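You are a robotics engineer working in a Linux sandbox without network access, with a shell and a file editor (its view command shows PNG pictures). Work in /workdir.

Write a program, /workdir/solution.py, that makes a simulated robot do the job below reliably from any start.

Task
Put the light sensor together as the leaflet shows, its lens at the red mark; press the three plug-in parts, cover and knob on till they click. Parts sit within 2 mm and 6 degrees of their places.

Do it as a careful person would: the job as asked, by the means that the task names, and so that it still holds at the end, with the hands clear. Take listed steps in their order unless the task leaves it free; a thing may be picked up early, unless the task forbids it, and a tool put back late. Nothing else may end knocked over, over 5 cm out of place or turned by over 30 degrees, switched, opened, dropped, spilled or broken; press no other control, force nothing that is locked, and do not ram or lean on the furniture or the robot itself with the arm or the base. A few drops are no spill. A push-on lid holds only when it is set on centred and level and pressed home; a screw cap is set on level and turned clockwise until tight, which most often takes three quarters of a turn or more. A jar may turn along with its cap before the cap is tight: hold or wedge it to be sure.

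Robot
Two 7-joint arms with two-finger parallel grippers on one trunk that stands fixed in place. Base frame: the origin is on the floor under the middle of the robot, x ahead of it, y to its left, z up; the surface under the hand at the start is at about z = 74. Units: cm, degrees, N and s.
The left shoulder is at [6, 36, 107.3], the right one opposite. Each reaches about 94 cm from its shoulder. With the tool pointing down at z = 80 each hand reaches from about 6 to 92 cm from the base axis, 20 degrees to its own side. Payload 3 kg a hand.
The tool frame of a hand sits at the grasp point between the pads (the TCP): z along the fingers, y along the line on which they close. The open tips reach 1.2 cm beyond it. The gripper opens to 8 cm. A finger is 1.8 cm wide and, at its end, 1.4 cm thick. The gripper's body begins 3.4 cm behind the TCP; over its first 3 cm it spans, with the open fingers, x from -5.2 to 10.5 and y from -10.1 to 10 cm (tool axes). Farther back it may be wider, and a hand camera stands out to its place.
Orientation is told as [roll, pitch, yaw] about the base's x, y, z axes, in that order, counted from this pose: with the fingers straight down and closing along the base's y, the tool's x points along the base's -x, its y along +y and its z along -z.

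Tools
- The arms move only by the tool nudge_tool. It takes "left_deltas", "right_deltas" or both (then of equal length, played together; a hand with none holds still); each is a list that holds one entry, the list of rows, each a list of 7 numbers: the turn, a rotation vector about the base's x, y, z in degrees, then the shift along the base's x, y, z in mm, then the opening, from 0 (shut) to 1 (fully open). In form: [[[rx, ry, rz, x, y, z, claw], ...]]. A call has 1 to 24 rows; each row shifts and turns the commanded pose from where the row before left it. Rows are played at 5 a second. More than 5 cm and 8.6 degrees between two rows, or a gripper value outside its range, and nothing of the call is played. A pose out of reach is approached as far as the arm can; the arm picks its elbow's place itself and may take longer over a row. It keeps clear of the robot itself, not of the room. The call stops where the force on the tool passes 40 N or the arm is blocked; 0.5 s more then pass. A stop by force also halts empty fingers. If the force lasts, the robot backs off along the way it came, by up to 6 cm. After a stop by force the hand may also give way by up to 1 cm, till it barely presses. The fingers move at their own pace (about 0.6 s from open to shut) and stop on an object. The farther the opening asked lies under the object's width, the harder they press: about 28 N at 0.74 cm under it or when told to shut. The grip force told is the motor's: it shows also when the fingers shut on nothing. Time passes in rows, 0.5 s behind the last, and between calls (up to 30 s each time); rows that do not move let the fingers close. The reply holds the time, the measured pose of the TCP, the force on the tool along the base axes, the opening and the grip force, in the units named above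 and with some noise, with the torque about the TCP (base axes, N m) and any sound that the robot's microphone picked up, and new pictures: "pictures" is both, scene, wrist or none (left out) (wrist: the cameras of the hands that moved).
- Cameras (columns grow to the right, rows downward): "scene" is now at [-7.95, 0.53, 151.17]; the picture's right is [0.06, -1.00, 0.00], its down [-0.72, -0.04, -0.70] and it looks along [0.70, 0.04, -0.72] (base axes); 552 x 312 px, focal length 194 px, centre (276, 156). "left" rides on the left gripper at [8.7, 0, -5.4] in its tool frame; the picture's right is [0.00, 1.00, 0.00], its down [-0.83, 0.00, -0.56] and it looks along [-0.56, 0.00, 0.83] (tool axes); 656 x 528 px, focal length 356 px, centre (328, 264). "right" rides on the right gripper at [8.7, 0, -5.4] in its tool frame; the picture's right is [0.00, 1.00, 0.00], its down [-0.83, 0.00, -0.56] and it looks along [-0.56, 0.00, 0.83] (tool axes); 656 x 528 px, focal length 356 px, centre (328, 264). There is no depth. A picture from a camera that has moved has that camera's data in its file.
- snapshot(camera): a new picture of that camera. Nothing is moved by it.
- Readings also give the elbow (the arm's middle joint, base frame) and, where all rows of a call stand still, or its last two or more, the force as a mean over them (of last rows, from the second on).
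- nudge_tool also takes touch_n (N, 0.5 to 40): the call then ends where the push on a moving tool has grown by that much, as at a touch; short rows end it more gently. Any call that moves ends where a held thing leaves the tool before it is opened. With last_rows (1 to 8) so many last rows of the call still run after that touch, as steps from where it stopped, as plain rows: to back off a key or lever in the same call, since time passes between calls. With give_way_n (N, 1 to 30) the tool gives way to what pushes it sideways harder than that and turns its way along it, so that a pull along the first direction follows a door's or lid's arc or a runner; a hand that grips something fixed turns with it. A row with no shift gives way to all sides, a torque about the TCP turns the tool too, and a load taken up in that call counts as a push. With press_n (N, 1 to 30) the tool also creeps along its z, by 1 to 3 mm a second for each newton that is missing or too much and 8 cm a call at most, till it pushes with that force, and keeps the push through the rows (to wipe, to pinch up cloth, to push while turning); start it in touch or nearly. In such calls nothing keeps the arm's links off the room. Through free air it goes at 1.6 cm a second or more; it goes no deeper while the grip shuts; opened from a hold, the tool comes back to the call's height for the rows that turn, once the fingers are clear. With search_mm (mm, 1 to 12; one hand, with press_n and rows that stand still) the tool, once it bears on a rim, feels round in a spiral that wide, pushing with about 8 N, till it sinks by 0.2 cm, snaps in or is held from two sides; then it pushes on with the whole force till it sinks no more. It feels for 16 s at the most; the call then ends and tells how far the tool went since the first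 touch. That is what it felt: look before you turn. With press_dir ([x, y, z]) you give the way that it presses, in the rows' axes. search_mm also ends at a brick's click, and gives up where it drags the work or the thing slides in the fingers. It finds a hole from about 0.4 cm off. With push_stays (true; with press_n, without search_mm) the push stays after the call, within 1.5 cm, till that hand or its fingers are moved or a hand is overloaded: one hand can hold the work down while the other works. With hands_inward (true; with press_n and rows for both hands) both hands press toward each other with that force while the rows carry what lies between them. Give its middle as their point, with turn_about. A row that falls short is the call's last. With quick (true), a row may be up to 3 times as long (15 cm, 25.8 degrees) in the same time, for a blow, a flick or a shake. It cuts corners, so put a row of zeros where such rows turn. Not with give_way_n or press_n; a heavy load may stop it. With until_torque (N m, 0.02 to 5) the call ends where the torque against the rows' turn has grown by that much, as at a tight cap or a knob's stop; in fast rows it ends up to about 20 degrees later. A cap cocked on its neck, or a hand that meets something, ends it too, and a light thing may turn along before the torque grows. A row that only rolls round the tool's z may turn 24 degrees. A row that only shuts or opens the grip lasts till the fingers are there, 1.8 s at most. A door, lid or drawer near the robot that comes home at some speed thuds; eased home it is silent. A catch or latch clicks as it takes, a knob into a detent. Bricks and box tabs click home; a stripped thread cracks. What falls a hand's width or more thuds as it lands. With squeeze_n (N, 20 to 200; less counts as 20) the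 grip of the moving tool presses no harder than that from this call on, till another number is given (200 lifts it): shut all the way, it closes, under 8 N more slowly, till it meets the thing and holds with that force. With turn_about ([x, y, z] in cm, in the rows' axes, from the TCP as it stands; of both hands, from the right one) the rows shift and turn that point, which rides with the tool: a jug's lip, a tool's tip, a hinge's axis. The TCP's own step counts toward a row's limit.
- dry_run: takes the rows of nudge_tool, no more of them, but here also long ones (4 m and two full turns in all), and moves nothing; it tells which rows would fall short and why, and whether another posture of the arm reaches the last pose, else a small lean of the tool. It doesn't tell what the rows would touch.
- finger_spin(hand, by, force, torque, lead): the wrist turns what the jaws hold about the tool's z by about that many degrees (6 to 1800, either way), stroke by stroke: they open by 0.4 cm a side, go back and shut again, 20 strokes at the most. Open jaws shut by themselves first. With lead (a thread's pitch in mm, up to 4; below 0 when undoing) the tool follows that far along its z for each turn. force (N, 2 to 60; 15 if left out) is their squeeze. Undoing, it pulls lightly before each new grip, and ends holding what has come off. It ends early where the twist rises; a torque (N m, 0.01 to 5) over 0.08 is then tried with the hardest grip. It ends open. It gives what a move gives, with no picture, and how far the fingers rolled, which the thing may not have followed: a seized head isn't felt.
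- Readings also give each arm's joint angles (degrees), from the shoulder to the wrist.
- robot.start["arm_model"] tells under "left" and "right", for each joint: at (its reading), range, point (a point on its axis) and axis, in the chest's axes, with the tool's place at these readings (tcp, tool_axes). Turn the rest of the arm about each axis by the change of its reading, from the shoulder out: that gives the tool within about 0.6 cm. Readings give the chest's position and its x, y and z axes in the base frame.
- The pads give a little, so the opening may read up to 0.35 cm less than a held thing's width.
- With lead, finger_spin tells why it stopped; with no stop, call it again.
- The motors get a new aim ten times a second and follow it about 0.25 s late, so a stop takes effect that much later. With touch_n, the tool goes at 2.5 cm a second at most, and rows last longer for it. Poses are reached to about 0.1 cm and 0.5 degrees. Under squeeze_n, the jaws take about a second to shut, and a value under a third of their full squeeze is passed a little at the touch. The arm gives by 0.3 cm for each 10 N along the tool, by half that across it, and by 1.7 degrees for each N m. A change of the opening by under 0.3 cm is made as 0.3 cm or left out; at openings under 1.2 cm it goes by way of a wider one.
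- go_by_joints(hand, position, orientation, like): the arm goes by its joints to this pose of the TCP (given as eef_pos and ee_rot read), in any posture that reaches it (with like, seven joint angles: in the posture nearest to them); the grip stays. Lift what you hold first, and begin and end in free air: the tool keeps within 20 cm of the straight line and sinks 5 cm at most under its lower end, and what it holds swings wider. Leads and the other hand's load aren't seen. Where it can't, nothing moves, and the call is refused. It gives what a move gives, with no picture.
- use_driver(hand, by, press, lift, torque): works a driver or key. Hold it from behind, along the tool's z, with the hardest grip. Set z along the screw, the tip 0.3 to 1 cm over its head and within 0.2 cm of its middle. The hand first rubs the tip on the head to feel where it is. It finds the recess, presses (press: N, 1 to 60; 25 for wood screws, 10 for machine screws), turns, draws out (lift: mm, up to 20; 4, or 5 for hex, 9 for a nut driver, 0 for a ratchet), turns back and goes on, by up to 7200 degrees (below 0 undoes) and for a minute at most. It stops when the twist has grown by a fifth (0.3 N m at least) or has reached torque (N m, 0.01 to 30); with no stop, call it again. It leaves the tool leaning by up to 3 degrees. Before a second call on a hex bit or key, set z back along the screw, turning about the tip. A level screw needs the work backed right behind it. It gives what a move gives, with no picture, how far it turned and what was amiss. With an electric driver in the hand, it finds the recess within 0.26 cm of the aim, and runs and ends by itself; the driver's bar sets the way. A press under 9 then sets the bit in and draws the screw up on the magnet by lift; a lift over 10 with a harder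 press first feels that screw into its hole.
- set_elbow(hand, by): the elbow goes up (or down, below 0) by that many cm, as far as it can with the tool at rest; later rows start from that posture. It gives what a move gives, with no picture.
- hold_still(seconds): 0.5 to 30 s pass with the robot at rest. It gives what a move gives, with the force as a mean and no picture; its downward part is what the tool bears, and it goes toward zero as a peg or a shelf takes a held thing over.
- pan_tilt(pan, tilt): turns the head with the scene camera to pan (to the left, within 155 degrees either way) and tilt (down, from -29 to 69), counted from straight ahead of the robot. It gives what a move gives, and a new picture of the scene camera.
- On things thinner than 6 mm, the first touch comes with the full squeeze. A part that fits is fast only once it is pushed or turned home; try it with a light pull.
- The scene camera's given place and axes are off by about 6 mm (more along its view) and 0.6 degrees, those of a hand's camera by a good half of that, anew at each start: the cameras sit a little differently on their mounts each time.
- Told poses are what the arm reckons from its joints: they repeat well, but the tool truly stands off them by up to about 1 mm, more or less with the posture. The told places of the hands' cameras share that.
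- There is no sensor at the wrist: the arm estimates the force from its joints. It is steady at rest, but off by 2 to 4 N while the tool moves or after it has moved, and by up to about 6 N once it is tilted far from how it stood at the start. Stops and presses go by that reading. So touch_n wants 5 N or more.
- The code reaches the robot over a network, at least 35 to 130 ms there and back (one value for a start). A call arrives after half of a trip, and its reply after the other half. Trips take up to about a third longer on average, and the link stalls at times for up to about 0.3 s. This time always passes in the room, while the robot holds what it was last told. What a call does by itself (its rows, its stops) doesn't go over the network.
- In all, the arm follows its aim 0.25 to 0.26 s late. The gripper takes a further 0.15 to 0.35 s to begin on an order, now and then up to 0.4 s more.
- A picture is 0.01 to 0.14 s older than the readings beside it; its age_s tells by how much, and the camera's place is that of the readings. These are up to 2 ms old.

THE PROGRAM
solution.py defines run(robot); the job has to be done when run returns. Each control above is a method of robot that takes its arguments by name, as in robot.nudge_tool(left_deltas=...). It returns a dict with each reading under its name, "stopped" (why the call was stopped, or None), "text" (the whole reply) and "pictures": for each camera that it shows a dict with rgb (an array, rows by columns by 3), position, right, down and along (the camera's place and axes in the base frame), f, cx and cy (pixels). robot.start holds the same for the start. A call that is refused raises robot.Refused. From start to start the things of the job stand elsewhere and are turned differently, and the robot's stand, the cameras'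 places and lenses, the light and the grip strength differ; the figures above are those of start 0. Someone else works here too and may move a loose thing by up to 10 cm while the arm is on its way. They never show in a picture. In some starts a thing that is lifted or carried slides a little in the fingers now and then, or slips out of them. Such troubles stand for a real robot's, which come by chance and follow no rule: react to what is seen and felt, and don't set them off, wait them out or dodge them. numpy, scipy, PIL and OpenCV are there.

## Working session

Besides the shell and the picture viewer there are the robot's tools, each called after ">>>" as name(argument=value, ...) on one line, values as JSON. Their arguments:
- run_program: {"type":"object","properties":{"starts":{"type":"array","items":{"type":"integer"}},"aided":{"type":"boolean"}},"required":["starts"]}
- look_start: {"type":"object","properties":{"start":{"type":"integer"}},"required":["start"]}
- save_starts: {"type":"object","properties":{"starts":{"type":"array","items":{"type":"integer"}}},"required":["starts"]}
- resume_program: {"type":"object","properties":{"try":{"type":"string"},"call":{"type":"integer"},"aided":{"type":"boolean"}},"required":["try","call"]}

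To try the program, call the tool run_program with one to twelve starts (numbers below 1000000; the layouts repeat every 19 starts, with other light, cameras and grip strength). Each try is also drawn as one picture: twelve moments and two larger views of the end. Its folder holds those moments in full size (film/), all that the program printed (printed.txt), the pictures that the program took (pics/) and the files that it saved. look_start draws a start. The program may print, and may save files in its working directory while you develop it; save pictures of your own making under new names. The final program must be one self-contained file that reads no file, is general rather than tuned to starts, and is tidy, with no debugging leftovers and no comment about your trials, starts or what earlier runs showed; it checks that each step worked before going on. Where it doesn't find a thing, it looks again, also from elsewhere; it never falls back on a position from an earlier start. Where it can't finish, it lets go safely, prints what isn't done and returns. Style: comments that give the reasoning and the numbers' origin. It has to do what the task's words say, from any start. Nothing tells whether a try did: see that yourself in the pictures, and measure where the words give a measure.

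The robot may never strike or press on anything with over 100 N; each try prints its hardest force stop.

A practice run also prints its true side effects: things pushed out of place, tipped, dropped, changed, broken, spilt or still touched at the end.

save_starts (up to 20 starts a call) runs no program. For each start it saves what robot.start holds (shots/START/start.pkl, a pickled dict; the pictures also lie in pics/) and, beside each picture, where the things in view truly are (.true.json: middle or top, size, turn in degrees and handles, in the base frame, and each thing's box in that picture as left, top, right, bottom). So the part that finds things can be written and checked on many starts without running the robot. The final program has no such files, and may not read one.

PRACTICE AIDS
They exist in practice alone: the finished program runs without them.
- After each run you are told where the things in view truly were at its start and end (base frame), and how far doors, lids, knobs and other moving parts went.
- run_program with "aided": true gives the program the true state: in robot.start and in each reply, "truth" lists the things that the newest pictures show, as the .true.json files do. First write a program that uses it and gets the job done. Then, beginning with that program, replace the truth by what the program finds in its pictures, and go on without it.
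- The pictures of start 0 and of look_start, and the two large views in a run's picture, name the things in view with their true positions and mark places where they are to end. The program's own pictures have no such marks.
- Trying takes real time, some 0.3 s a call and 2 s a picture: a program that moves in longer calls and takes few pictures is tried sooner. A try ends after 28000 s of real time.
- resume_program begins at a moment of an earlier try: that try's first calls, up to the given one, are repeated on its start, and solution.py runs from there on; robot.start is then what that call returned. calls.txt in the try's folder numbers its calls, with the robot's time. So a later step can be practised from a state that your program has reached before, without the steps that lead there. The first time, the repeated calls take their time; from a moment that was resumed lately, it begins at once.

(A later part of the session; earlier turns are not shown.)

>>> run_program(starts=[57,58,59,61,62,63,64,65], aided=true)

```text
start 57: the program ran to its end; ended at 1651 s after 980 calls; force stops 0; side effects: none; picture: runs/019_start57/film.png
truly, at the start (base frame, cm): lens panel middle [79.0, -3.2, 75.2], turned 179.0 degrees; socket panel middle [69.7, 17.8, 75.7], turned -12.0 degrees; circuit board middle [73.5, 11.5, 77.7], turned -90.0 degrees; relay middle [76.1, 3.7, 75.5], turned 68.0 degrees; blade fuse middle [79.0, -8.7, 75.1], turned -117.0 degrees; terminal plug middle [73.9, -14.6, 75.3], turned -165.0 degrees; sensor cover middle [64.5, -16.0, 76.1], turned -88.0 degrees; trimmer knob middle [80.9, -13.6, 74.6], turned 179.0 degrees; sensor base middle [69.0, -1.0, 76.7], turned -90.0 degrees; sensor kit board middle [69.0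, -1.0, 75.1], turned -90.0 degrees; grey t-shirt middle [65.7, 46.7, 78.4], its own corners (two of the hem, then the upper outer ends) [[66.6, 37.3, 74.4], [63.8, 47.7, 74.2], [78.6, 38.6, 75.2], [59.8, 39.8, 74.1]], the middle of its top edge [69.0, 57.7, 74.4], 12% lying open; yellow cloth middle [61.6, -48.0, 75.7], its own corners [[71.7, -45.4, 74.8], [69.6, -53.5, 74.1], [56.4, -51.5, 74.1], [56.7, -37.9, 74.1]], 29% lying open; sensor leaflet middle [94.2, -0.1, 87.3], turned -87.0 degrees
truly, at the end (base frame, cm): socket panel middle [69.1, -6.6, 76.8], turned -90.0 degrees; circuit board middle [69.1, -0.9, 77.7], turned -90.0 degrees; relay middle [69.1, 1.5, 77.0], turned -90.0 degrees; blade fuse middle [69.1, -2.5, 76.8], turned -90.0 degrees; terminal plug middle [69.0, -4.2, 76.9], turned -90.0 degrees; sensor cover middle [69.1, -0.9, 77.6], turned -90.0 degrees; trimmer knob middle [69.1, -0.9, 79.7], turned 168.0 degrees; grey t-shirt middle [65.7, 46.7, 78.4], its own corners (two of the hem, then the upper outer ends) [[66.6, 37.3, 74.4], [63.8, 47.7, 74.2], [78.6, 38.6, 75.2], [59.8, 39.8, 74.1]], the middle of its top edge [69.0, 57.7, 74.4], 12% lying open; yellow cloth middle [61.6, -48.0, 75.7], its own corners [[71.7, -45.4, 74.8], [69.6, -53.5, 74.1], [56.4, -51.5, 74.1], [56.7, -37.9, 74.1]], 29% lying open; folded grey t-shirt middle [50.4, 73.1, 76.9], turned -89.0 degrees; folded grey t-shirt middle [50.9, 73.7, 75.0], turned -91.0 degrees
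980 calls 4 troubles 8 seated

start 58: the program ran to its end; ended at 2284 s after 1221 calls; force stops 0; side effects: none; picture: runs/019_start58/film.png
truly, at the start (base frame, cm): lens panel middle [66.5, 16.0, 75.2], turned 148.0 degrees; socket panel middle [77.6, 8.8, 75.7], turned 161.0 degrees; circuit board middle [73.5, 11.5, 77.7], turned -90.0 degrees; relay middle [68.0, 7.2, 75.5], turned 0.0 degrees; blade fuse middle [76.7, -20.7, 75.1], turned -38.0 degrees; terminal plug middle [63.9, 9.5, 75.3], turned -25.0 degrees; sensor cover middle [78.1, -3.4, 76.1], turned -96.0 degrees; trimmer knob middle [69.8, -9.5, 75.4], turned -12.0 degrees; yellow cloth middle [61.6, -48.0, 75.7], its own corners [[71.7, -45.4, 74.8], [69.6, -53.5, 74.1], [56.4, -51.5, 74.1], [56.7, -37.9, 74.1]], 29% lying open; grey t-shirt middle [65.7, 46.7, 78.4], its own corners (two of the hem, then the upper outer ends) [[66.6, 37.3, 74.4], [63.8, 47.7, 74.2], [78.6, 38.6, 75.2], [59.8, 39.8, 74.1]], the middle of its top edge [69.0, 57.7, 74.4], 12% lying open; sensor base middle [69.0, -1.0, 76.7], turned -90.0 degrees; sensor kit board middle [69.0, -1.0, 75.1], turned -90.0 degrees
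truly, at the end (base frame, cm): lens panel middle [69.0, 4.3, 77.2], turned -90.0 degrees; socket panel middle [69.0, -6.6, 77.2], turned -90.0 degrees; circuit board middle [68.8, -1.0, 78.1], turned -90.0 degrees; blade fuse middle [69.0, -2.5, 77.2], turned 90.0 degrees; terminal plug middle [69.0, -4.3, 77.3], turned -90.0 degrees; sensor cover middle [70.2, -0.5, 78.8], turned -90.0 degrees; trimmer knob middle [69.7, -9.5, 75.4], turned -12.0 degrees; sensor base middle [69.0, -1.0, 77.1], turned -90.0 degrees; sensor kit board middle [68.9, -1.0, 75.1], turned -90.0 degrees; grey t-shirt middle [65.7, 46.7, 78.4], its own corners (two of the hem, then the upper outer ends) [[66.6, 37.3, 74.4], [63.8, 47.7, 74.2], [78.6, 38.6, 75.2], [59.8, 39.8, 74.1]], the middle of its top edge [69.0, 57.7, 74.4], 12% lying open; sensor leaflet middle [97.2, 2.7, 87.3], turned -92.0 degrees; folded grey t-shirt middle [50.4, 73.1, 76.9], turned -89.0 degrees; folded grey t-shirt middle [50.9, 73.7, 75.0], turned -91.0 degrees; yellow cloth middle [61.6, -48.0, 75.7], its own corners [[71.7, -45.4, 74.8], [69.6, -53.5, 74.1], [56.4, -51.5, 74.1], [56.7, -37.9, 74.1]], 29% lying open
CUT OFF
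1221 calls 23 troubles 6 seated

start 59: the program ran to its end; ended at 1737 s after 1003 calls; force stops 0; side effects: none; picture: runs/019_start59/film.png
truly, at the start (base frame, cm): lens panel middle [63.5, 10.9, 75.2], turned -175.0 degrees; socket panel middle [59.9, 18.1, 75.7], turned 104.0 degrees; circuit board middle [74.5, 18.5, 76.9], turned -88.0 degrees; relay middle [74.3, 6.5, 75.5], turned -165.0 degrees; blade fuse middle [65.4, -10.5, 75.1], turned -102.0 degrees; terminal plug middle [69.1, -14.6, 75.3], turned -120.0 degrees; sensor cover middle [59.5, -16.0, 76.1], turned -88.0 degrees; trimmer knob middle [74.4, -14.4, 75.4], turned -57.0 degrees; grey t-shirt middle [60.7, 46.7, 78.4], its own corners (two of the hem, then the upper outer ends) [[61.6, 37.3, 74.4], [58.8, 47.8, 74.2], [73.6, 38.7, 75.2], [54.7, 39.8, 74.1]], the middle of its top edge [63.9, 57.8, 74.4], 12% lying open; sensor base middle [64.0, -1.0, 76.7], turned -90.0 degrees; sensor kit board middle [64.0, -1.0, 75.1], turned -90.0 degrees; sensor leaflet middle [89.8, -0.5, 87.3], turned -94.0 degrees; yellow cloth middle [56.6, -47.9, 75.7], its own corners [[66.7, -45.4, 74.8], [64.6, -53.4, 74.1], [51.4, -51.5, 74.1], [51.7, -37.9, 74.1]], 29% lying open
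truly, at the end (base frame, cm): socket panel middle [64.1, -6.7, 76.8], turned -90.0 degrees; circuit board middle [64.1, -1.0, 77.7], turned -90.0 degrees; sensor cover middle [64.1, -1.0, 77.6], turned -90.0 degrees; grey t-shirt middle [60.7, 46.7, 78.4], its own corners (two of the hem, then the upper outer ends) [[61.6, 37.3, 74.4], [58.8, 47.8, 74.2], [73.6, 38.7, 75.2], [54.7, 39.8, 74.1]], the middle of its top edge [63.9, 57.8, 74.4], 12% lying open; yellow cloth middle [56.6, -47.9, 75.7], its own corners [[66.7, -45.4, 74.8], [64.6, -53.4, 74.1], [51.4, -51.5, 74.1], [51.7, -37.9, 74.1]], 29% lying open; folded grey t-shirt middle [45.3, 73.1, 76.9], turned -89.0 degrees; folded grey t-shirt middle [45.9, 73.8, 75.0], turned -91.0 degrees
1003 calls 8 troubles 8 seated

start 61: the program ran to its end; ended at 2008 s after 1111 calls; force stops 0; side effects: none; picture: runs/019_start61/film.png
truly, at the start (base frame, cm): lens panel middle [68.7, 15.5, 75.7], turned 90.0 degrees; socket panel middle [62.0, 17.1, 75.6], turned 99.0 degrees; circuit board middle [74.6, 20.3, 76.9], turned 90.0 degrees; relay middle [74.5, -10.7, 75.5], turned -133.0 degrees; blade fuse middle [67.1, -9.0, 75.1], turned -100.0 degrees; terminal plug middle [73.0, 2.0, 75.3], turned 157.0 degrees; sensor cover middle [59.1, -22.4, 76.1], turned -125.0 degrees; trimmer knob middle [70.3, -12.6, 75.4], turned 139.0 degrees; grey t-shirt middle [60.7, 46.7, 78.4], its own corners (two of the hem, then the upper outer ends) [[61.6, 37.3, 74.4], [58.8, 47.7, 74.2], [73.6, 38.6, 75.2], [54.8, 39.8, 74.1]], the middle of its top edge [64.0, 57.7, 74.4], 12% lying open; sensor base middle [64.0, -1.0, 76.7], turned -90.0 degrees; sensor kit board middle [64.0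, -1.0, 75.1], turned -90.0 degrees; yellow cloth middle [56.6, -48.0, 75.7], its own corners [[66.7, -45.4, 74.8], [64.6, -53.5, 74.1], [51.4, -51.5, 74.1], [51.7, -37.9, 74.1]], 29% lying open
truly, at the end (base frame, cm): socket panel middle [64.1, -6.8, 76.8], turned -90.0 degrees; sensor cover middle [64.0, -1.1, 77.6], turned -90.0 degrees; trimmer knob middle [64.1, -1.0, 79.7], turned -14.0 degrees; grey t-shirt middle [60.7, 46.7, 78.4], its own corners (two of the hem, then the upper outer ends) [[61.6, 37.3, 74.4], [58.8, 47.7, 74.2], [73.6, 38.6, 75.2], [54.8, 39.8, 74.1]], the middle of its top edge [64.0, 57.7, 74.4], 12% lying open; yellow cloth middle [56.6, -48.0, 75.7], its own corners [[66.7, -45.4, 74.8], [64.6, -53.5, 74.1], [51.4, -51.5, 74.1], [51.7, -37.9, 74.1]], 29% lying open; folded grey t-shirt middle [45.4, 73.1, 76.9], turned -89.0 degrees; folded grey t-shirt middle [45.9, 73.7, 75.0], turned -91.0 degrees
1111 calls 10 troubles 8 seated

start 62: the program ran to its end; ended at 1430 s after 844 calls; force stops 0; side effects: none; picture: runs/019_start62/film.png
truly, at the start (base frame, cm): lens panel middle [73.5, 14.9, 76.5], turned -90.0 degrees; socket panel middle [65.0, 13.8, 76.5], turned -90.0 degrees; circuit board middle [75.4, 10.7, 77.5], turned -175.0 degrees; relay middle [82.0, -10.2, 75.1], turned 91.0 degrees; blade fuse middle [81.7, -16.1, 74.3], turned -149.0 degrees; terminal plug middle [76.8, -17.4, 75.3], turned -47.0 degrees; sensor cover middle [66.7, -27.2, 76.1], turned -111.0 degrees; trimmer knob middle [75.2, -5.1, 75.4], turned 171.0 degrees; sensor base middle [69.0, -6.0, 76.7], turned -90.0 degrees; grey t-shirt middle [65.7, 41.7, 78.4], its own corners (two of the hem, then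 the upper outer ends) [[66.6, 32.3, 74.4], [63.8, 42.7, 74.2], [78.6, 33.6, 75.2], [59.8, 34.8, 74.1]], the middle of its top edge [69.0, 52.7, 74.4], 12% lying open; sensor kit board middle [69.0, -6.0, 75.1], turned -90.0 degrees; yellow cloth middle [61.6, -53.0, 75.7], its own corners [[71.7, -50.4, 74.8], [69.6, -58.5, 74.1], [56.4, -56.5, 74.1], [56.7, -42.9, 74.1]], 29% lying open
truly, at the end (base frame, cm): lens panel middle [69.0, -0.8, 76.8], turned -90.0 degrees; socket panel middle [69.0, -11.7, 76.8], turned -90.0 degrees; circuit board middle [69.1, -6.0, 77.7], turned -90.0 degrees; relay middle [69.1, -3.6, 77.0], turned -90.0 degrees; sensor cover middle [69.0, -6.1, 77.6], turned -90.0 degrees; trimmer knob middle [69.1, -6.0, 79.7], turned -146.0 degrees; grey t-shirt middle [65.7, 41.7, 78.4], its own corners (two of the hem, then the upper outer ends) [[66.6, 32.3, 74.4], [63.8, 42.7, 74.2], [78.6, 33.6, 75.2], [59.8, 34.8, 74.1]], the middle of its top edge [69.0, 52.7, 74.4], 12% lying open; yellow cloth middle [61.6, -53.0, 75.7], its own corners [[71.7, -50.4, 74.8], [69.6, -58.5, 74.1], [56.4, -56.5, 74.1], [56.7, -42.9, 74.1]], 29% lying open; folded grey t-shirt middle [50.4, 68.1, 76.9], turned -89.0 degrees; folded grey t-shirt middle [50.9, 68.7, 75.0], turned -91.0 degrees
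844 calls 6 troubles 8 seated

start 63: the program ran to its end; ended at 1655 s after 911 calls; force stops 0; side effects: none; picture: runs/019_start63/film.png
truly, at the start (base frame, cm): lens panel middle [73.9, 16.1, 75.2], turned 176.0 degrees; socket panel middle [73.1, 1.3, 75.7], turned -74.0 degrees; circuit board middle [62.9, 11.7, 76.9], turned -55.0 degrees; relay middle [73.3, -16.9, 75.5], turned 155.0 degrees; blade fuse middle [76.3, -21.1, 74.3], turned -14.0 degrees; terminal plug middle [71.5, -7.2, 75.3], turned 159.0 degrees; sensor cover middle [61.4, -14.3, 76.1], turned -89.0 degrees; trimmer knob middle [76.5, 10.9, 74.8], turned -95.0 degrees; grey t-shirt middle [60.7, 46.7, 78.4], its own corners (two of the hem, then the upper outer ends) [[61.6, 37.3, 74.4], [58.8, 47.8, 74.2], [73.6, 38.7, 75.2], [54.7, 39.8, 74.1]], the middle of its top edge [63.9, 57.8, 74.4], 12% lying open; sensor base middle [64.0, -1.0, 76.7], turned -90.0 degrees; sensor kit board middle [64.0, -1.0, 75.1], turned -90.0 degrees; yellow cloth middle [56.6, -47.9, 75.7], its own corners [[66.7, -45.4, 74.8], [64.6, -53.4, 74.1], [51.4, -51.5, 74.1], [51.7, -37.9, 74.1]], 29% lying open; sensor leaflet middle [89.3, 2.1, 87.3], turned -89.0 degrees
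truly, at the end (base frame, cm): socket panel middle [64.1, -6.7, 76.8], turned -90.0 degrees; sensor cover middle [64.1, -1.1, 77.6], turned -90.0 degrees; trimmer knob middle [64.1, -1.1, 79.7], turned -23.0 degrees; grey t-shirt middle [60.7, 46.7, 78.3], its own corners (two of the hem, then the upper outer ends) [[61.6, 37.3, 74.4], [58.8, 47.8, 74.2], [73.7, 38.7, 75.2], [54.7, 39.8, 74.1]], the middle of its top edge [63.9, 57.8, 74.4], 12% lying open; yellow cloth middle [56.6, -47.9, 75.7], its own corners [[66.7, -45.4, 74.8], [64.6, -53.4, 74.1], [51.4, -51.5, 74.1], [51.7, -37.9, 74.1]], 29% lying open; folded grey t-shirt middle [45.3, 73.1, 76.9], turned -89.0 degrees; folded grey t-shirt middle [45.9, 73.8, 75.0], turned -91.0 degrees
911 calls 6 troubles 8 seated

start 64: the program ran to its end; ended at 1434 s after 822 calls; force stops 0; side effects: none; picture: runs/019_start64/film.png
truly, at the start (base frame, cm): lens panel middle [65.2, 30.2, 76.5], turned 116.0 degrees; socket panel middle [60.6, 24.9, 75.7], turned -147.0 degrees; circuit board middle [68.5, 21.5, 77.7], turned -90.0 degrees; relay middle [74.4, -7.7, 75.5], turned -171.0 degrees; blade fuse middle [76.1, 12.6, 74.3], turned 26.0 degrees; terminal plug middle [71.5, 9.1, 75.3], turned -42.0 degrees; sensor cover middle [59.7, -8.9, 76.1], turned -130.0 degrees; trimmer knob middle [58.8, 0.1, 75.4], turned 143.0 degrees; grey t-shirt middle [60.7, 56.7, 78.4], its own corners (two of the hem, then the upper outer ends) [[61.6, 47.3, 74.4], [58.8, 57.7, 74.2], [73.6, 48.6, 75.2], [54.8, 49.8, 74.1]], the middle of its top edge [64.0, 67.7, 74.4], 12% lying open; sensor base middle [64.0, 9.0, 76.7], turned -90.0 degrees; sensor kit board middle [64.0, 9.0,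 75.1], turned -90.0 degrees
truly, at the end (base frame, cm): socket panel middle [64.1, 3.3, 76.8], turned -90.0 degrees; sensor cover middle [64.1, 9.0, 77.6], turned -90.0 degrees; trimmer knob middle [64.1, 9.0, 79.7], turned 90.0 degrees; grey t-shirt middle [60.7, 56.7, 78.4], its own corners (two of the hem, then the upper outer ends) [[61.6, 47.3, 74.4], [58.8, 57.7, 74.2], [73.6, 48.6, 75.2], [54.8, 49.8, 74.1]], the middle of its top edge [64.0, 67.7, 74.4], 12% lying open; yellow cloth middle [56.6, -38.0, 75.7], its own corners [[66.7, -35.4, 74.8], [64.6, -43.5, 74.1], [51.4, -41.5, 74.1], [51.7, -27.9, 74.1]], 29% lying open; folded grey t-shirt middle [45.4, 83.1, 76.9], turned -89.0 degrees; folded grey t-shirt middle [45.9, 83.7, 75.0], turned -91.0 degrees
822 calls 6 troubles 8 seated

start 65: the program ran to its end; ended at 1583 s after 921 calls; force stops 0; side effects: none; picture: runs/019_start65/film.png
truly, at the start (base frame, cm): lens panel middle [74.1, 14.8, 75.2], turned 172.0 degrees; socket panel middle [59.5, 14.9, 75.7], turned -103.0 degrees; circuit board middle [73.9, 5.5, 77.1], turned -72.0 degrees; relay middle [76.3, -5.0, 75.0], turned -81.0 degrees; blade fuse middle [71.1, -16.3, 75.1], turned 38.0 degrees; terminal plug middle [67.2, -19.7, 75.3], turned -46.0 degrees; sensor cover middle [60.8, -19.7, 76.1], turned 78.0 degrees; trimmer knob middle [71.2, -7.1, 75.4], turned -117.0 degrees; grey t-shirt middle [60.7, 46.7, 78.4], its own corners (two of the hem, then the upper outer ends) [[61.6, 37.3, 74.4], [58.8, 47.8, 74.2], [73.6, 38.7, 75.2], [54.7, 39.8, 74.1]], the middle of its top edge [63.9, 57.8, 74.4], 12% lying open; yellow cloth middle [56.6, -47.9, 75.7], its own corners [[66.7, -45.4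, 74.8], [64.6, -53.4, 74.1], [51.4, -51.5, 74.1], [51.7, -37.9, 74.1]], 29% lying open; sensor base middle [64.0, -1.0, 76.7], turned -90.0 degrees; sensor kit board middle [64.0, -1.0, 75.1], turned -90.0 degrees
truly, at the end (base frame, cm): lens panel middle [64.1, 4.4, 76.8], turned -90.0 degrees; circuit board middle [64.1, -1.0, 77.7], turned -90.0 degrees; sensor cover middle [64.1, -0.9, 77.6], turned 90.0 degrees; trimmer knob middle [64.1, -1.0, 79.7], turned -106.0 degrees; grey t-shirt middle [60.7, 46.7, 78.4], its own corners (two of the hem, then the upper outer ends) [[61.6, 37.3, 74.4], [58.8, 47.8, 74.2], [73.6, 38.7, 75.2], [54.7, 39.8, 74.1]], the middle of its top edge [63.9, 57.8, 74.4], 12% lying open; yellow cloth middle [56.6, -47.9, 75.7], its own corners [[66.7, -45.4, 74.8], [64.6, -53.4, 74.1], [51.4, -51.5, 74.1], [51.7, -37.9, 74.1]], 29% lying open; folded grey t-shirt middle [45.3, 73.1, 76.9], turned -89.0 degrees; folded grey t-shirt middle [45.9, 73.8, 75.0], turned -91.0 degrees
921 calls 7 troubles 8 seated
```

```bash
cd /workdir; python dev/sm.py 019; wc -l src/*.py; ls runs | tail -20
```

```text
57 bo.61 pppppp | re.78 hhs | fu.69 hs | pl.69 hs | le.68 h | so.70 | co.80 s | kn.79 s
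     344 relay: DROPPED
     354 relay: the relay isn't where it was thought to be
     826 cover: DROPPED
     914 knob: DROPPED
58 bo.43 | re.77 hs | fu.70 hdhs | pl.53 hqs | le.53 hdh | so.68 | co
     222 fuse: DROPPED
     232 fuse: the fuse isn't where it was thought to be
     663 socket panel: DROPPED
     676 socket panel: the socket panel isn't where it was thought to be
     689 socket panel: the socket panel isn't where it was thought to be
     729 socket panel: the socket panel isn't where it was thought to be
59 bo.52 | re.73 dhs | fu.69 dhhqs | pl.63 hhs | le.63 hh | so.56 | co.75 ds | kn.76 s
     313 fuse: DROPPED
     442 plug: the plug has slipped out of the right hand
     468 plug: the plug has slid in the right hand
     602 lens panel: DROPPED
     616 lens panel: the lens panel isn't where it was thought to be
     797 cover: DROPPED
61 bo.39 dd | re.63 dhhs | fu.54 dhs | pl.66 0.13,0.02,1 hqs | le.53 h | so.72 dhhh | co.76 s | kn.66 s
     63 board: the board has turned in the fingers
     101 board: the board has turned in the fingers
     250 relay: DROPPED
     261 relay: the relay isn't where it was thought to be
     609 lens panel: stopped in row 24 (right hand): the held thing left the tool
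     624 lens panel: the lens panel isn't where it was thought to be
62 bo.66 | re.82 hs | fu.77 dhhs | pl.74 hs | le.63 | so.70 | co.83 s | kn.80 s
     62 board: DROPPED
     297 fuse: DROPPED
     310 fuse: the fuse isn't where it was thought to be
     335 fuse: the fingers met something 0.3 cm short of the fuse
     391 fuse: the fingers met something 0.3 cm short of the fuse
     719 cover: DROPPED
63 bo.53 | re.74 hdhs | fu.73 hs | pl.74 hs | le.72 h | so.65 dh | co.83 s | kn.80 hds
     90 relay: the relay isn't where it was thought to be
     148 relay: DROPPED
     501 lens panel: DROPPED
     583 socket panel: the left hand fell short of its aim
     624 socket panel: DROPPED
     638 socket panel: the socket panel isn't where it was thought to be
64 bo.59 p | re.77 dhhs | fu.64 hs | pl.67 hqs | le.66 | so.68 | co.76 s | kn.74 s
     64 board: DROPPED
     208 relay: stopped in row 9 (left hand): the held thing left the tool
     218 relay: the relay isn't where it was thought to be
     589 socket panel: DROPPED
     602 socket panel: the socket panel isn't where it was thought to be
     749 knob: DROPPED
65 bo.58 | re.80 dhdhs | fu.67 hs | pl.68 hs | le.71 h | so.65 h | co.80 s | kn.80 s
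     128 relay: the relay has moved
     138 relay: the relay isn't where it was thought to be
     195 relay: DROPPED
     614 socket panel: DROPPED
     629 socket panel: the socket panel isn't where it was thought to be
     653 socket panel: stopped in row 8 (right hand): the held thing left the tool
    22 src/00_head.py
   190 src/10_geometry.py
   107 src/20_shapes.py
    34 src/25_hand.py
    67 src/28_colour.py
   277 src/30_view.py
   226 src/32_find.py
   105 src/40_arms.py
    79 src/42_relief.py
   120 src/44_grasps.py
   226 src/46_plan.py
   131 src/50_rig.py
   198 src/55_kit.py
   205 src/60_hands.py
   401 src/70_work.py
  2388 total
016_start47
017_start41
018_start48
018_start49
018_start50
018_start51
018_start52
018_start53
018_start54
018_start55
018_start56
018_start60
019_start57
019_start58
019_start59
019_start61
019_start62
019_start63
019_start64
019_start65
```

```bash
cd /workdir; cat src/70_work.py
```

```text
# --------------------------------------------------------------------------
# The work
# --------------------------------------------------------------------------

CLICKING = (*SOCKETS, "cover", "knob")
# Where fingertips press a part home (in its own axes), the line they close on, and their opening.
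# The fuse is pressed off its middle, clear of the taller trimmer; the cover on both sides of the shaft.
PRESSES = {"board": ((0, 0, 4.2), X, 0), "relay": ((0, 0, 2.3), X, 0), "fuse": ((0, -0.3, 1.9), X, 0),
           "plug": ((0, 0, 2.1), X, 0), **dict.fromkeys(PANELS, ((0, 0, 3.46), Y, 0)),
           "cover": ((0, 0, 2.67), Y, 3.0), "knob": ((0, 0, 1.3), X, 0)}
MOST_ROUTE_COST = 5.5  # about that of two fingertip holds in a tight spot; beyond it a part is better laid out first
MOST_STEPS = 50        # for one part; without troubles it takes three to seven


class Assembler(Hands):
    def __init__(self, rig, kit):
        super().__init__(rig, kit)
        self.views, self.resting, self.trying = [], None, None
        self.clicked, self.pressed, self.moved = set(), Counter(), Counter()

    # ---- finding

    def loose(self):
        return [name for name in MAIN_STUFF if name not in self.kit.seated]

    def look_around(self):
        """Finds everything afresh. A part under another only shows once that one is known, hence two rounds."""
        views = self.survey()
        self.kit.calibrate(views)
        for name in filter(self.kit.places.__contains__, self.loose()):
            if not self.kit.search(name, views).settle(self.kit.places[name], reaches=(1, 0.7)).likely():
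                del self.kit.places[name]
        for name in 2 * self.loose():
            if name not in self.kit.places:
                self.kit.find(name, views)

    def hunt(self, name):
        """Looks over the whole kit for a part, then closely into the base and round the parts that might hide it."""
        self.look_around()
        for shape, place in [(SHAPES["base"], self.kit.base)] + [
                (SHAPES[other], self.kit.places[other]) for other in self.loose() if other in self.kit.places]:
            if name in self.kit.places or self.kit.find(name, self.close_ups(shape, place, 3)):
                return
        self.kit.ruled_out.clear()
        raise Trouble(f"the {name} isn't seen")

    def examine(self, name):
        """Close pictures of a part, wherever it is now; they also show whether its neighbours have stayed."""
        if name not in self.kit.places:
            self.hunt(name)
        spot = self.kit.middle(name)
        self.views = self.close_ups(SHAPES[name], self.kit.places[name], 4 if name in PANELS else 3)
        if not self.kit.refit(name, self.views) and not self.kit.find(name, self.views):
            self.kit.ruled_out.append((name, spot))
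        if name not in self.kit.places or np.linalg.norm(self.kit.middle(name) - spot) > 3:
            raise Trouble(f"the {name} isn't where it was thought to be")
        for other in self.loose():
            if other != name and other in self.kit.places and self.kit.has_gone(other, self.views):
                self.kit.find(other, self.views)

    def check_hold(self):
        """Measures how the part sits in the fingers now."""
        name, hand, grasp = self.kit.held
        view = self.look(hand)
        if self.rig.opening(hand) < SHUT:
            self.lay_below_hand()
            raise Trouble(f"the {name} has slipped out of the {hand} hand")
        grasp["vague"] |= not self.grips(hand, grasp)
        if not grasp["vague"]:
            self.kit.held = Held(name, hand, self.kit.measure_hold(name, grasp, view))

    def grips(self, hand, grasp):
        """The pads give, so the opening may read up to 0.35 cm under the width."""
        least = 0 if grasp["vague"] else grasp["width"] - 0.45
        return max(least, SHUT) <= self.rig.opening(hand) < grasp["width"] + 0.15

    def lay_below_hand(self):
        """The held part has been let go or lost: it will be looked for straight below."""
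        name, hand, grasp = self.kit.held
        place = self.tool(hand) @ inverse(grasp["tool"])
        lift = Room(self.kit, self.kit.bodies()).coarse.lift(apply(place, SHAPES[name].corners), 0)
        self.kit.places[name], self.kit.held = shifted(place, lift * Z), None
        self.kit.ruled_out.clear()

    # ---- picking up, handing over, putting down

    def pick(self, name, hand, grasp):
        self.take_turn(hand)
        self.trying = hand, grasp["way"]
        self.rig.asked[hand] = min(grasp["width"] + 2 * grasp["gap"] + 2, FULL_OPENING)
        self.travel(hand, backed(self.kit.places[name] @ grasp["tool"], APPROACH))
        view = self.look(hand)
        before, search = self.kit.places[name], self.kit.search(name, [view], expected=True)
        fit = search.settle(before, firmness(0.1, 3), (3, 2, 1, 0.7))
        hidden = fit.seen < 0.3 * SHAPES[name].radius ** 2
        if not hidden and ((fit.colour < 0.1 and fit.outline < 0.6)
                           or np.linalg.norm(apply(fit.place - before, SHAPES[name].middle)) > 0.2):
            raise Trouble(f"the {name} has moved")
        search = self.kit.search(name, self.views + [view])
        fit = search.settle(before, firmness(0.1, 3), (1, 0.7))
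        place = self.kit.places[name] = self.kit.rested(name, search, fit.place)
        self.rig.grip(hand, grasp["width"] + 2 * grasp["gap"])
        self.slide_onto(hand, name, place, grasp)
        self.close_on(hand, name, place, grasp)
        self.resting = self.kit.places.pop(name)
        self.kit.offered.discard(name)
        (lift,) = self.lifts(self.tool(hand)[None], grasp["width"], self.load(hand))
        self.line(hand, shifted(self.tool(hand), Z * np.clip(lift, 2, 5)), 0.5)
        self.check_hold()

    def slide_onto(self, hand, name, place, grasp):
        """Lines the open fingers up just short of the part and feels forward to the grasp."""
        goal = place @ grasp["tool"]
        clear = TIP + 0.3 - apply(inverse(grasp["tool"]), SHAPES[name].corners)[:, 2].min()
        self.exactly(hand, backed(goal, min(clear, APPROACH)))
        ahead = goal[:3, 2] * ((goal - self.tool(hand))[:3, 3] @ goal[:3, 2])
        left = self.rig.probe(hand, ahead, TOUCH, 0.15)
        if left > 0.2:
            self.line(hand, backed(goal, APPROACH), 1)
            raise Trouble(f"the fingers met something {left:.1f} cm short of the {name}")

    def close_on(self, hand, name, place, grasp):
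        grasp = grasp.copy()
        grasp["tool"] = inverse(place) @ self.tool(hand)
        self.rig.grip(hand, 0)
        if not self.grips(hand, grasp):
            self.let_go(hand, grasp)
            raise Trouble(f"the fingers didn't close on the {name} as planned")
        self.kit.held = Held(name, hand, grasp)

    def let_go(self, hand, grasp):
        """Opens no wider than there is room for, and draws the fingers back along themselves."""
        self.rig.grip(hand, max(grasp["width"], self.rig.opening(hand)) + 2 * grasp["gap"])
        self.line(hand, backed(self.tool(hand), APPROACH), 0.7)

    def hand_over(self, route):
        name, giver, _ = self.kit.held
        taker, take = other_hand(giver), route.final.copy()
        self.trying, take["gap"] = (taker, take["way"]), HANDOVER_GAP
        self.travel(giver, route.meeting @ self.kit.held.grasp["tool"])
        self.check_hold()
        give = self.kit.held.grasp
        give["gap"], place = HANDOVER_GAP, self.tool(giver) @ inverse(give["tool"])
        if give["vague"] or fingers_apart(np.array([give]), np.array([take]), SWEEP_SKIN)[0] < 0.03:
            self.trying = None
            raise Trouble(f"the {name} has slid in the {giver} hand")
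        # The taker comes in from its own side and judges the part by pictures of its own, a few cm apart.
        stage = backed(place @ take["tool"], 6)
        self.rig.asked[taker] = min(take["width"] + 3, FULL_OPENING)
        try:
            self.travel(taker, shifted(stage, 14 * side_of(taker)))
            views = []
            for tool in (stage @ pose(3 * Y), stage @ pose(-3 * Y), stage @ pose(3.5 * Z)):
                self.line(taker, tool, 2)
                views.append(self.look(taker))
            search = self.kit.search(name, views, expected=True)
            fit = search.by_edges([place, shifted(place, -0.3 * Z), search.polish(place, 0.3).place], 4)
            if fit.outline < CLEAR_OUTLINE:
                raise Trouble(f"the {taker} hand doesn't see the {name}")
            self.rig.grip(taker, take["width"] + 2 * take["gap"])
            self.slide_onto(taker, name, fit.place, take)
            self.close_on(taker, name, fit.place, take)
        except Trouble:
            self.withdraw(taker)
            raise
        self.resting = None
        self.let_go(giver, give)
        self.withdraw(giver)
        self.check_hold()

    def withdraw(self, hand):
        """Away from the other hand, and to rest."""
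        if not self.rests(hand):
            self.line(hand, backed(self.tool(hand), 2))
            self.get_away(hand, [14 * side_of(hand), 10 * side_of(hand) + 8 * Z])
        self.park(hand)

    def free_spot(self, name, near):
        """Flat ground with room all round, on the near side of the kit."""
        relief = Room(self.kit, self.kit.obstacles(name)).coarse
        flat = cv2.morphologyEx(relief.heights, cv2.MORPH_GRADIENT, np.ones((3, 3), np.uint8)) < 0.05
        room = cv2.distanceTransform(flat.astype(np.uint8), cv2.DIST_L2, 5) * relief.cell
        spots = np.stack([*(np.indices(room.shape) * relief.cell + relief.corner[:, None, None]), relief.heights], -1)
        x, y, z = np.moveaxis(spots - self.kit.tray[:3, 3], -1, 0)
        worth = np.minimum(room, SHAPES[name].radius + 3) - 0.03 * np.linalg.norm(spots - near, axis=-1)
        worth[(x < -18) | (x > 2) | (np.abs(y) > 20) | (z > 0.1)] = -np.inf
        return spots[np.unravel_index(worth.argmax(), worth.shape)]

    def put_down(self):
        """Sets the held part on a free spot, as it lay before or else with the fingers straight down."""
        name, hand, grasp = self.kit.held
        self.take_turn(hand)
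        spot = self.free_spot(name, self.tool(hand)[:3, 3])
        axes = DOWN if self.resting is None else self.resting[:3, :3] @ grasp["tool"][:3, :3]
        middle = apply(inverse(grasp["tool"]), SHAPES[name].middle)
        tools = np.array([pose(spot, turn(Z, yaw) @ axes) @ pose(-middle) for yaw in range(0, 360, 30)])
        tools[:, 2, 3] += self.lifts(tools, grasp["width"], self.load(hand))
        goal = tools[self.planner.postures(hand, tools, self.rig.joints(hand))[1].argmin()]
        self.travel(hand, goal)
        self.rig.probe(hand, (spot[2] - goal[2, 3]) * Z, TOUCH, 0.15)
        self.lay_below_hand()
        self.moved[name] += 1
        self.kit.offered.discard(name)
        grasp["gap"] = 0.6
        self.let_go(hand, grasp)

    # ---- seating

    def aim(self, final, height):
        """The tool's pose that has the held part so high above its seat."""
        name, _, grasp = self.kit.held
        if grasp["vague"]:
            raise Trouble(f"the {name} has turned in the fingers")
        return self.kit.seat(name) @ pose(height * Z, TWINS[name][final["twin"]]) @ grasp["tool"]

    def height(self):
        name, hand, grasp = self.kit.held
        return (inverse(self.kit.seat(name)) @ self.tool(hand) @ inverse(grasp["tool"]))[2, 3]

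    def insert(self, final):
        name, hand, _ = self.kit.held
        entry, short, clicks = ENTRY[name], final["short"], self.rig.clicks
        self.take_turn(hand)
        self.trying = hand, final["way"]
        self.kit.offered.add(name)
        self.travel(hand, self.aim(final, max(entry, 3) + 1))
        self.check_hold()
        for attempt in range(3):
            self.exactly(hand, self.aim(final, entry + 0.3))
            self.check_hold()
            self.exactly(hand, self.aim(final, entry + 0.2))
            self.rig.probe(hand, -Z * (self.height() - short + 0.15), TOUCH + 2)
            if self.height() > entry - 0.2 and attempt:
                self.rig.play(hand, np.zeros((2, 6)), press_n=8, press_dir=[0, 0, -1], search_mm=3)
                self.rig.probe(hand, 0.1 * Z, TOUCH)
            if self.height() < entry - 0.2:
                break
        else:
            self.line(hand, self.aim(final, entry + 1), 0.5)
            raise Trouble(f"the {name} doesn't go in")
        if name in CLICKING and short < 0.1 and (self.rig.clicks > clicks or self.rig.push(hand, self.height())):
            self.clicked.add(name)
        grasp = self.kit.held.grasp
        grasp["gap"] = final["gap"]
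        self.kit.places[name], self.kit.held = self.kit.seat(name) @ pose(axes=TWINS[name][final["twin"]]), None
        self.let_go(hand, grasp)

    def press_home(self, name):
        spot, closing, opening = PRESSES[name]
        seat, high = self.kit.seat(name), max(self.kit.miss(name)[1], 0)
        tools = backed(np.array([seat @ pose(spot, tool_axes(-Z, s * closing)) for s in SIGNS]), TIP + high + 0.5)
        costs = np.array([self.planner.postures(hand, tools, self.rig.joints(hand))[1] + self.rests(hand)
                          for hand in HANDS])
        k, way = np.unravel_index(costs.argmin(), costs.shape)
        hand, tool = HANDS[k], tools[way]
        self.take_turn(hand)
        self.rig.asked[hand] = opening
        self.travel(hand, shifted(tool, 2 * Z))
        self.look(hand)
        self.exactly(hand, tool)
        if name not in CLICKING:
            self.rig.probe(hand, -Z * (high + 1.5), 2 * TOUCH)
        elif self.rig.push(hand, high + 0.5):
            self.clicked.add(name)
        self.pressed[name] += 1
        self.line(hand, shifted(tool, 2 * Z), 1)

    # ---- deciding

    def holds(self, name, grasps=None):
        place = self.kit.places[name]
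        return self.planner.picks(name, place, all_grasps(name) if grasps is None else grasps, self.kit.obstacles(name))

    def lay_out(self, name, holds):
        """Takes a part up to move it to a free spot, by a pinch at any angle if no grasp on its faces is good."""
        pinched = self.holds(name, pinches(name, self.kit.places[name]))
        options = [(grasp["cost"] + 1.5 * grasp["vague"], hand, grasp) for choice in (holds, pinched)
                   for hand, grasps in choice.items() for grasp in np.sort(grasps, order="cost")[:1]]
        if options:
            self.pick(name, *min(options, key=lambda option: option[0])[1:])
            self.put_down()
        return bool(options)

    def neighbours(self, name):
        """The loose parts near one, nearest first, each with its distance from it and whether it lies on top."""
        points, found = apply(self.kit.places[name], skin(SHAPES[name], 0.3)), []
        for other in set(self.loose()) & set(self.kit.places) - {name}:
            shape, place = SHAPES[other], self.kit.places[other]
            distance = shape.distance(apply(inverse(place), points)).min()
            above = shape.hides(apply(inverse(place), points), apply(inverse(place), points.mean(0) + 100 * Z))
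            found.append((distance, other, above.mean() > 0.1))
        return sorted(found)

    def fetch(self, name):
        """Takes a part up for its seat. If that would go badly, it or what is in the way is moved aside first."""
        neighbours = self.neighbours(name)
        blockers = [other for _, other, on_top in neighbours if on_top and self.moved[other] < 2]
        if not blockers:
            holds = self.holds(name)
            route = self.planner.route(name, holds, self.kit.obstacles(name))
            if route and route.cost < MOST_ROUTE_COST + 2 * self.moved[name]:
                return self.pick(name, route.hand, route.grasp)
            if self.lay_out(name, holds):
                return
            blockers = [other for distance, other, _ in neighbours if distance < 6]
        for other in sorted(blockers, key=self.moved.__getitem__):
            self.examine(other)
            if self.lay_out(other, self.holds(other)):
                return
        raise Trouble(f"the {name} can't be taken from where it lies")

    def carry_on(self):
        name, hand, grasp = self.kit.held
        grasps = np.array([grasp])
        grasps["cost"] = np.minimum(grip_cost(name, grasps)[0], 4)
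        route = self.planner.route(name, {hand: grasps}, self.kit.obstacles())
        if route is None:
            self.planner.failures[hand, grasp["way"]] += 1
            self.put_down()
        elif route.meeting is None:
            self.insert(route.final)
        else:
            self.hand_over(route)

    def attend(self, name):
        """Looks at a part that no hand holds, and then counts it seated, presses it home or fetches it."""
        self.examine(name)
        aside, high, angle = self.kit.miss(name)
        # The task allows 0.2 cm and 6 degrees; without a click to go by, some of that is kept for the pictures' error.
        share = 1 if name in self.clicked else 0.7
        home = max(aside / 0.2, high / 0.2, angle / 6) < share
        if home and (name not in CLICKING or name in self.clicked or self.pressed[name] > 1):
            self.kit.seated.append(name)
        elif aside < 0.25 and high < ENTRY[name] - 0.1 and angle < 8 and self.pressed[name] < 3:
            self.press_home(name)
        else:
            self.pressed[name] = 0
            self.clicked.discard(name)
            self.fetch(name)

    def install(self, name):
        """Takes step after step toward seating a part, each by what was last seen; tells whether it is seated."""
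        self.planner.failures.clear()
        troubles = 0
        for _ in range(MOST_STEPS):
            try:
                self.trying, held = None, self.kit.held
                if not self.kit.calibrated or (troubles >= 3 and not held):
                    troubles = 0
                    self.look_around()
                elif not held:
                    self.attend(name)
                elif held.name != name or held.grasp["vague"] or troubles >= 2:
                    self.put_down()
                else:
                    self.carry_on()
                troubles = 0
            except Trouble as trouble:
                print(f"{name}: {trouble}")
                troubles += 1
                self.planner.failures[self.trying] += 4 if isinstance(trouble, OutOfReach) else 1
                with contextlib.suppress(Trouble):
                    if self.kit.held:
                        self.check_hold()
            if name in self.kit.seated:
                return True
        return False

    def stand_clear(self):
        with contextlib.suppress(Trouble):
            if self.kit.held:
                self.put_down()
        for hand in sorted(HANDS, key=self.rests):
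            with contextlib.suppress(Trouble):
                self.park(hand)


def first_sight(rig):
    """The kit board's rough place, from the pictures at the start or else from others with the head turned."""
    views = [View(rig.now, source) for source in rig.now["pictures"]]
    for pan in (25, -25, 0):
        score, tray = find_tray(views)
        if score > 0.3:
            return tray
        rig.call("pan_tilt", pan=pan, tilt=50)
        views.append(View(rig.now, "scene"))


def run(robot):
    rig = Rig(robot)
    tray = first_sight(rig)
    if tray is None:
        print("Not done: the kit isn't seen, so nothing was put together.")
        return
    work = Assembler(rig, Kit(tray))
    done = list(itertools.takewhile(work.install, SEATS))
    work.stand_clear()
    if len(done) < len(SEATS):
        print("Not done:", ", ".join(list(SEATS)[len(done):]))
```

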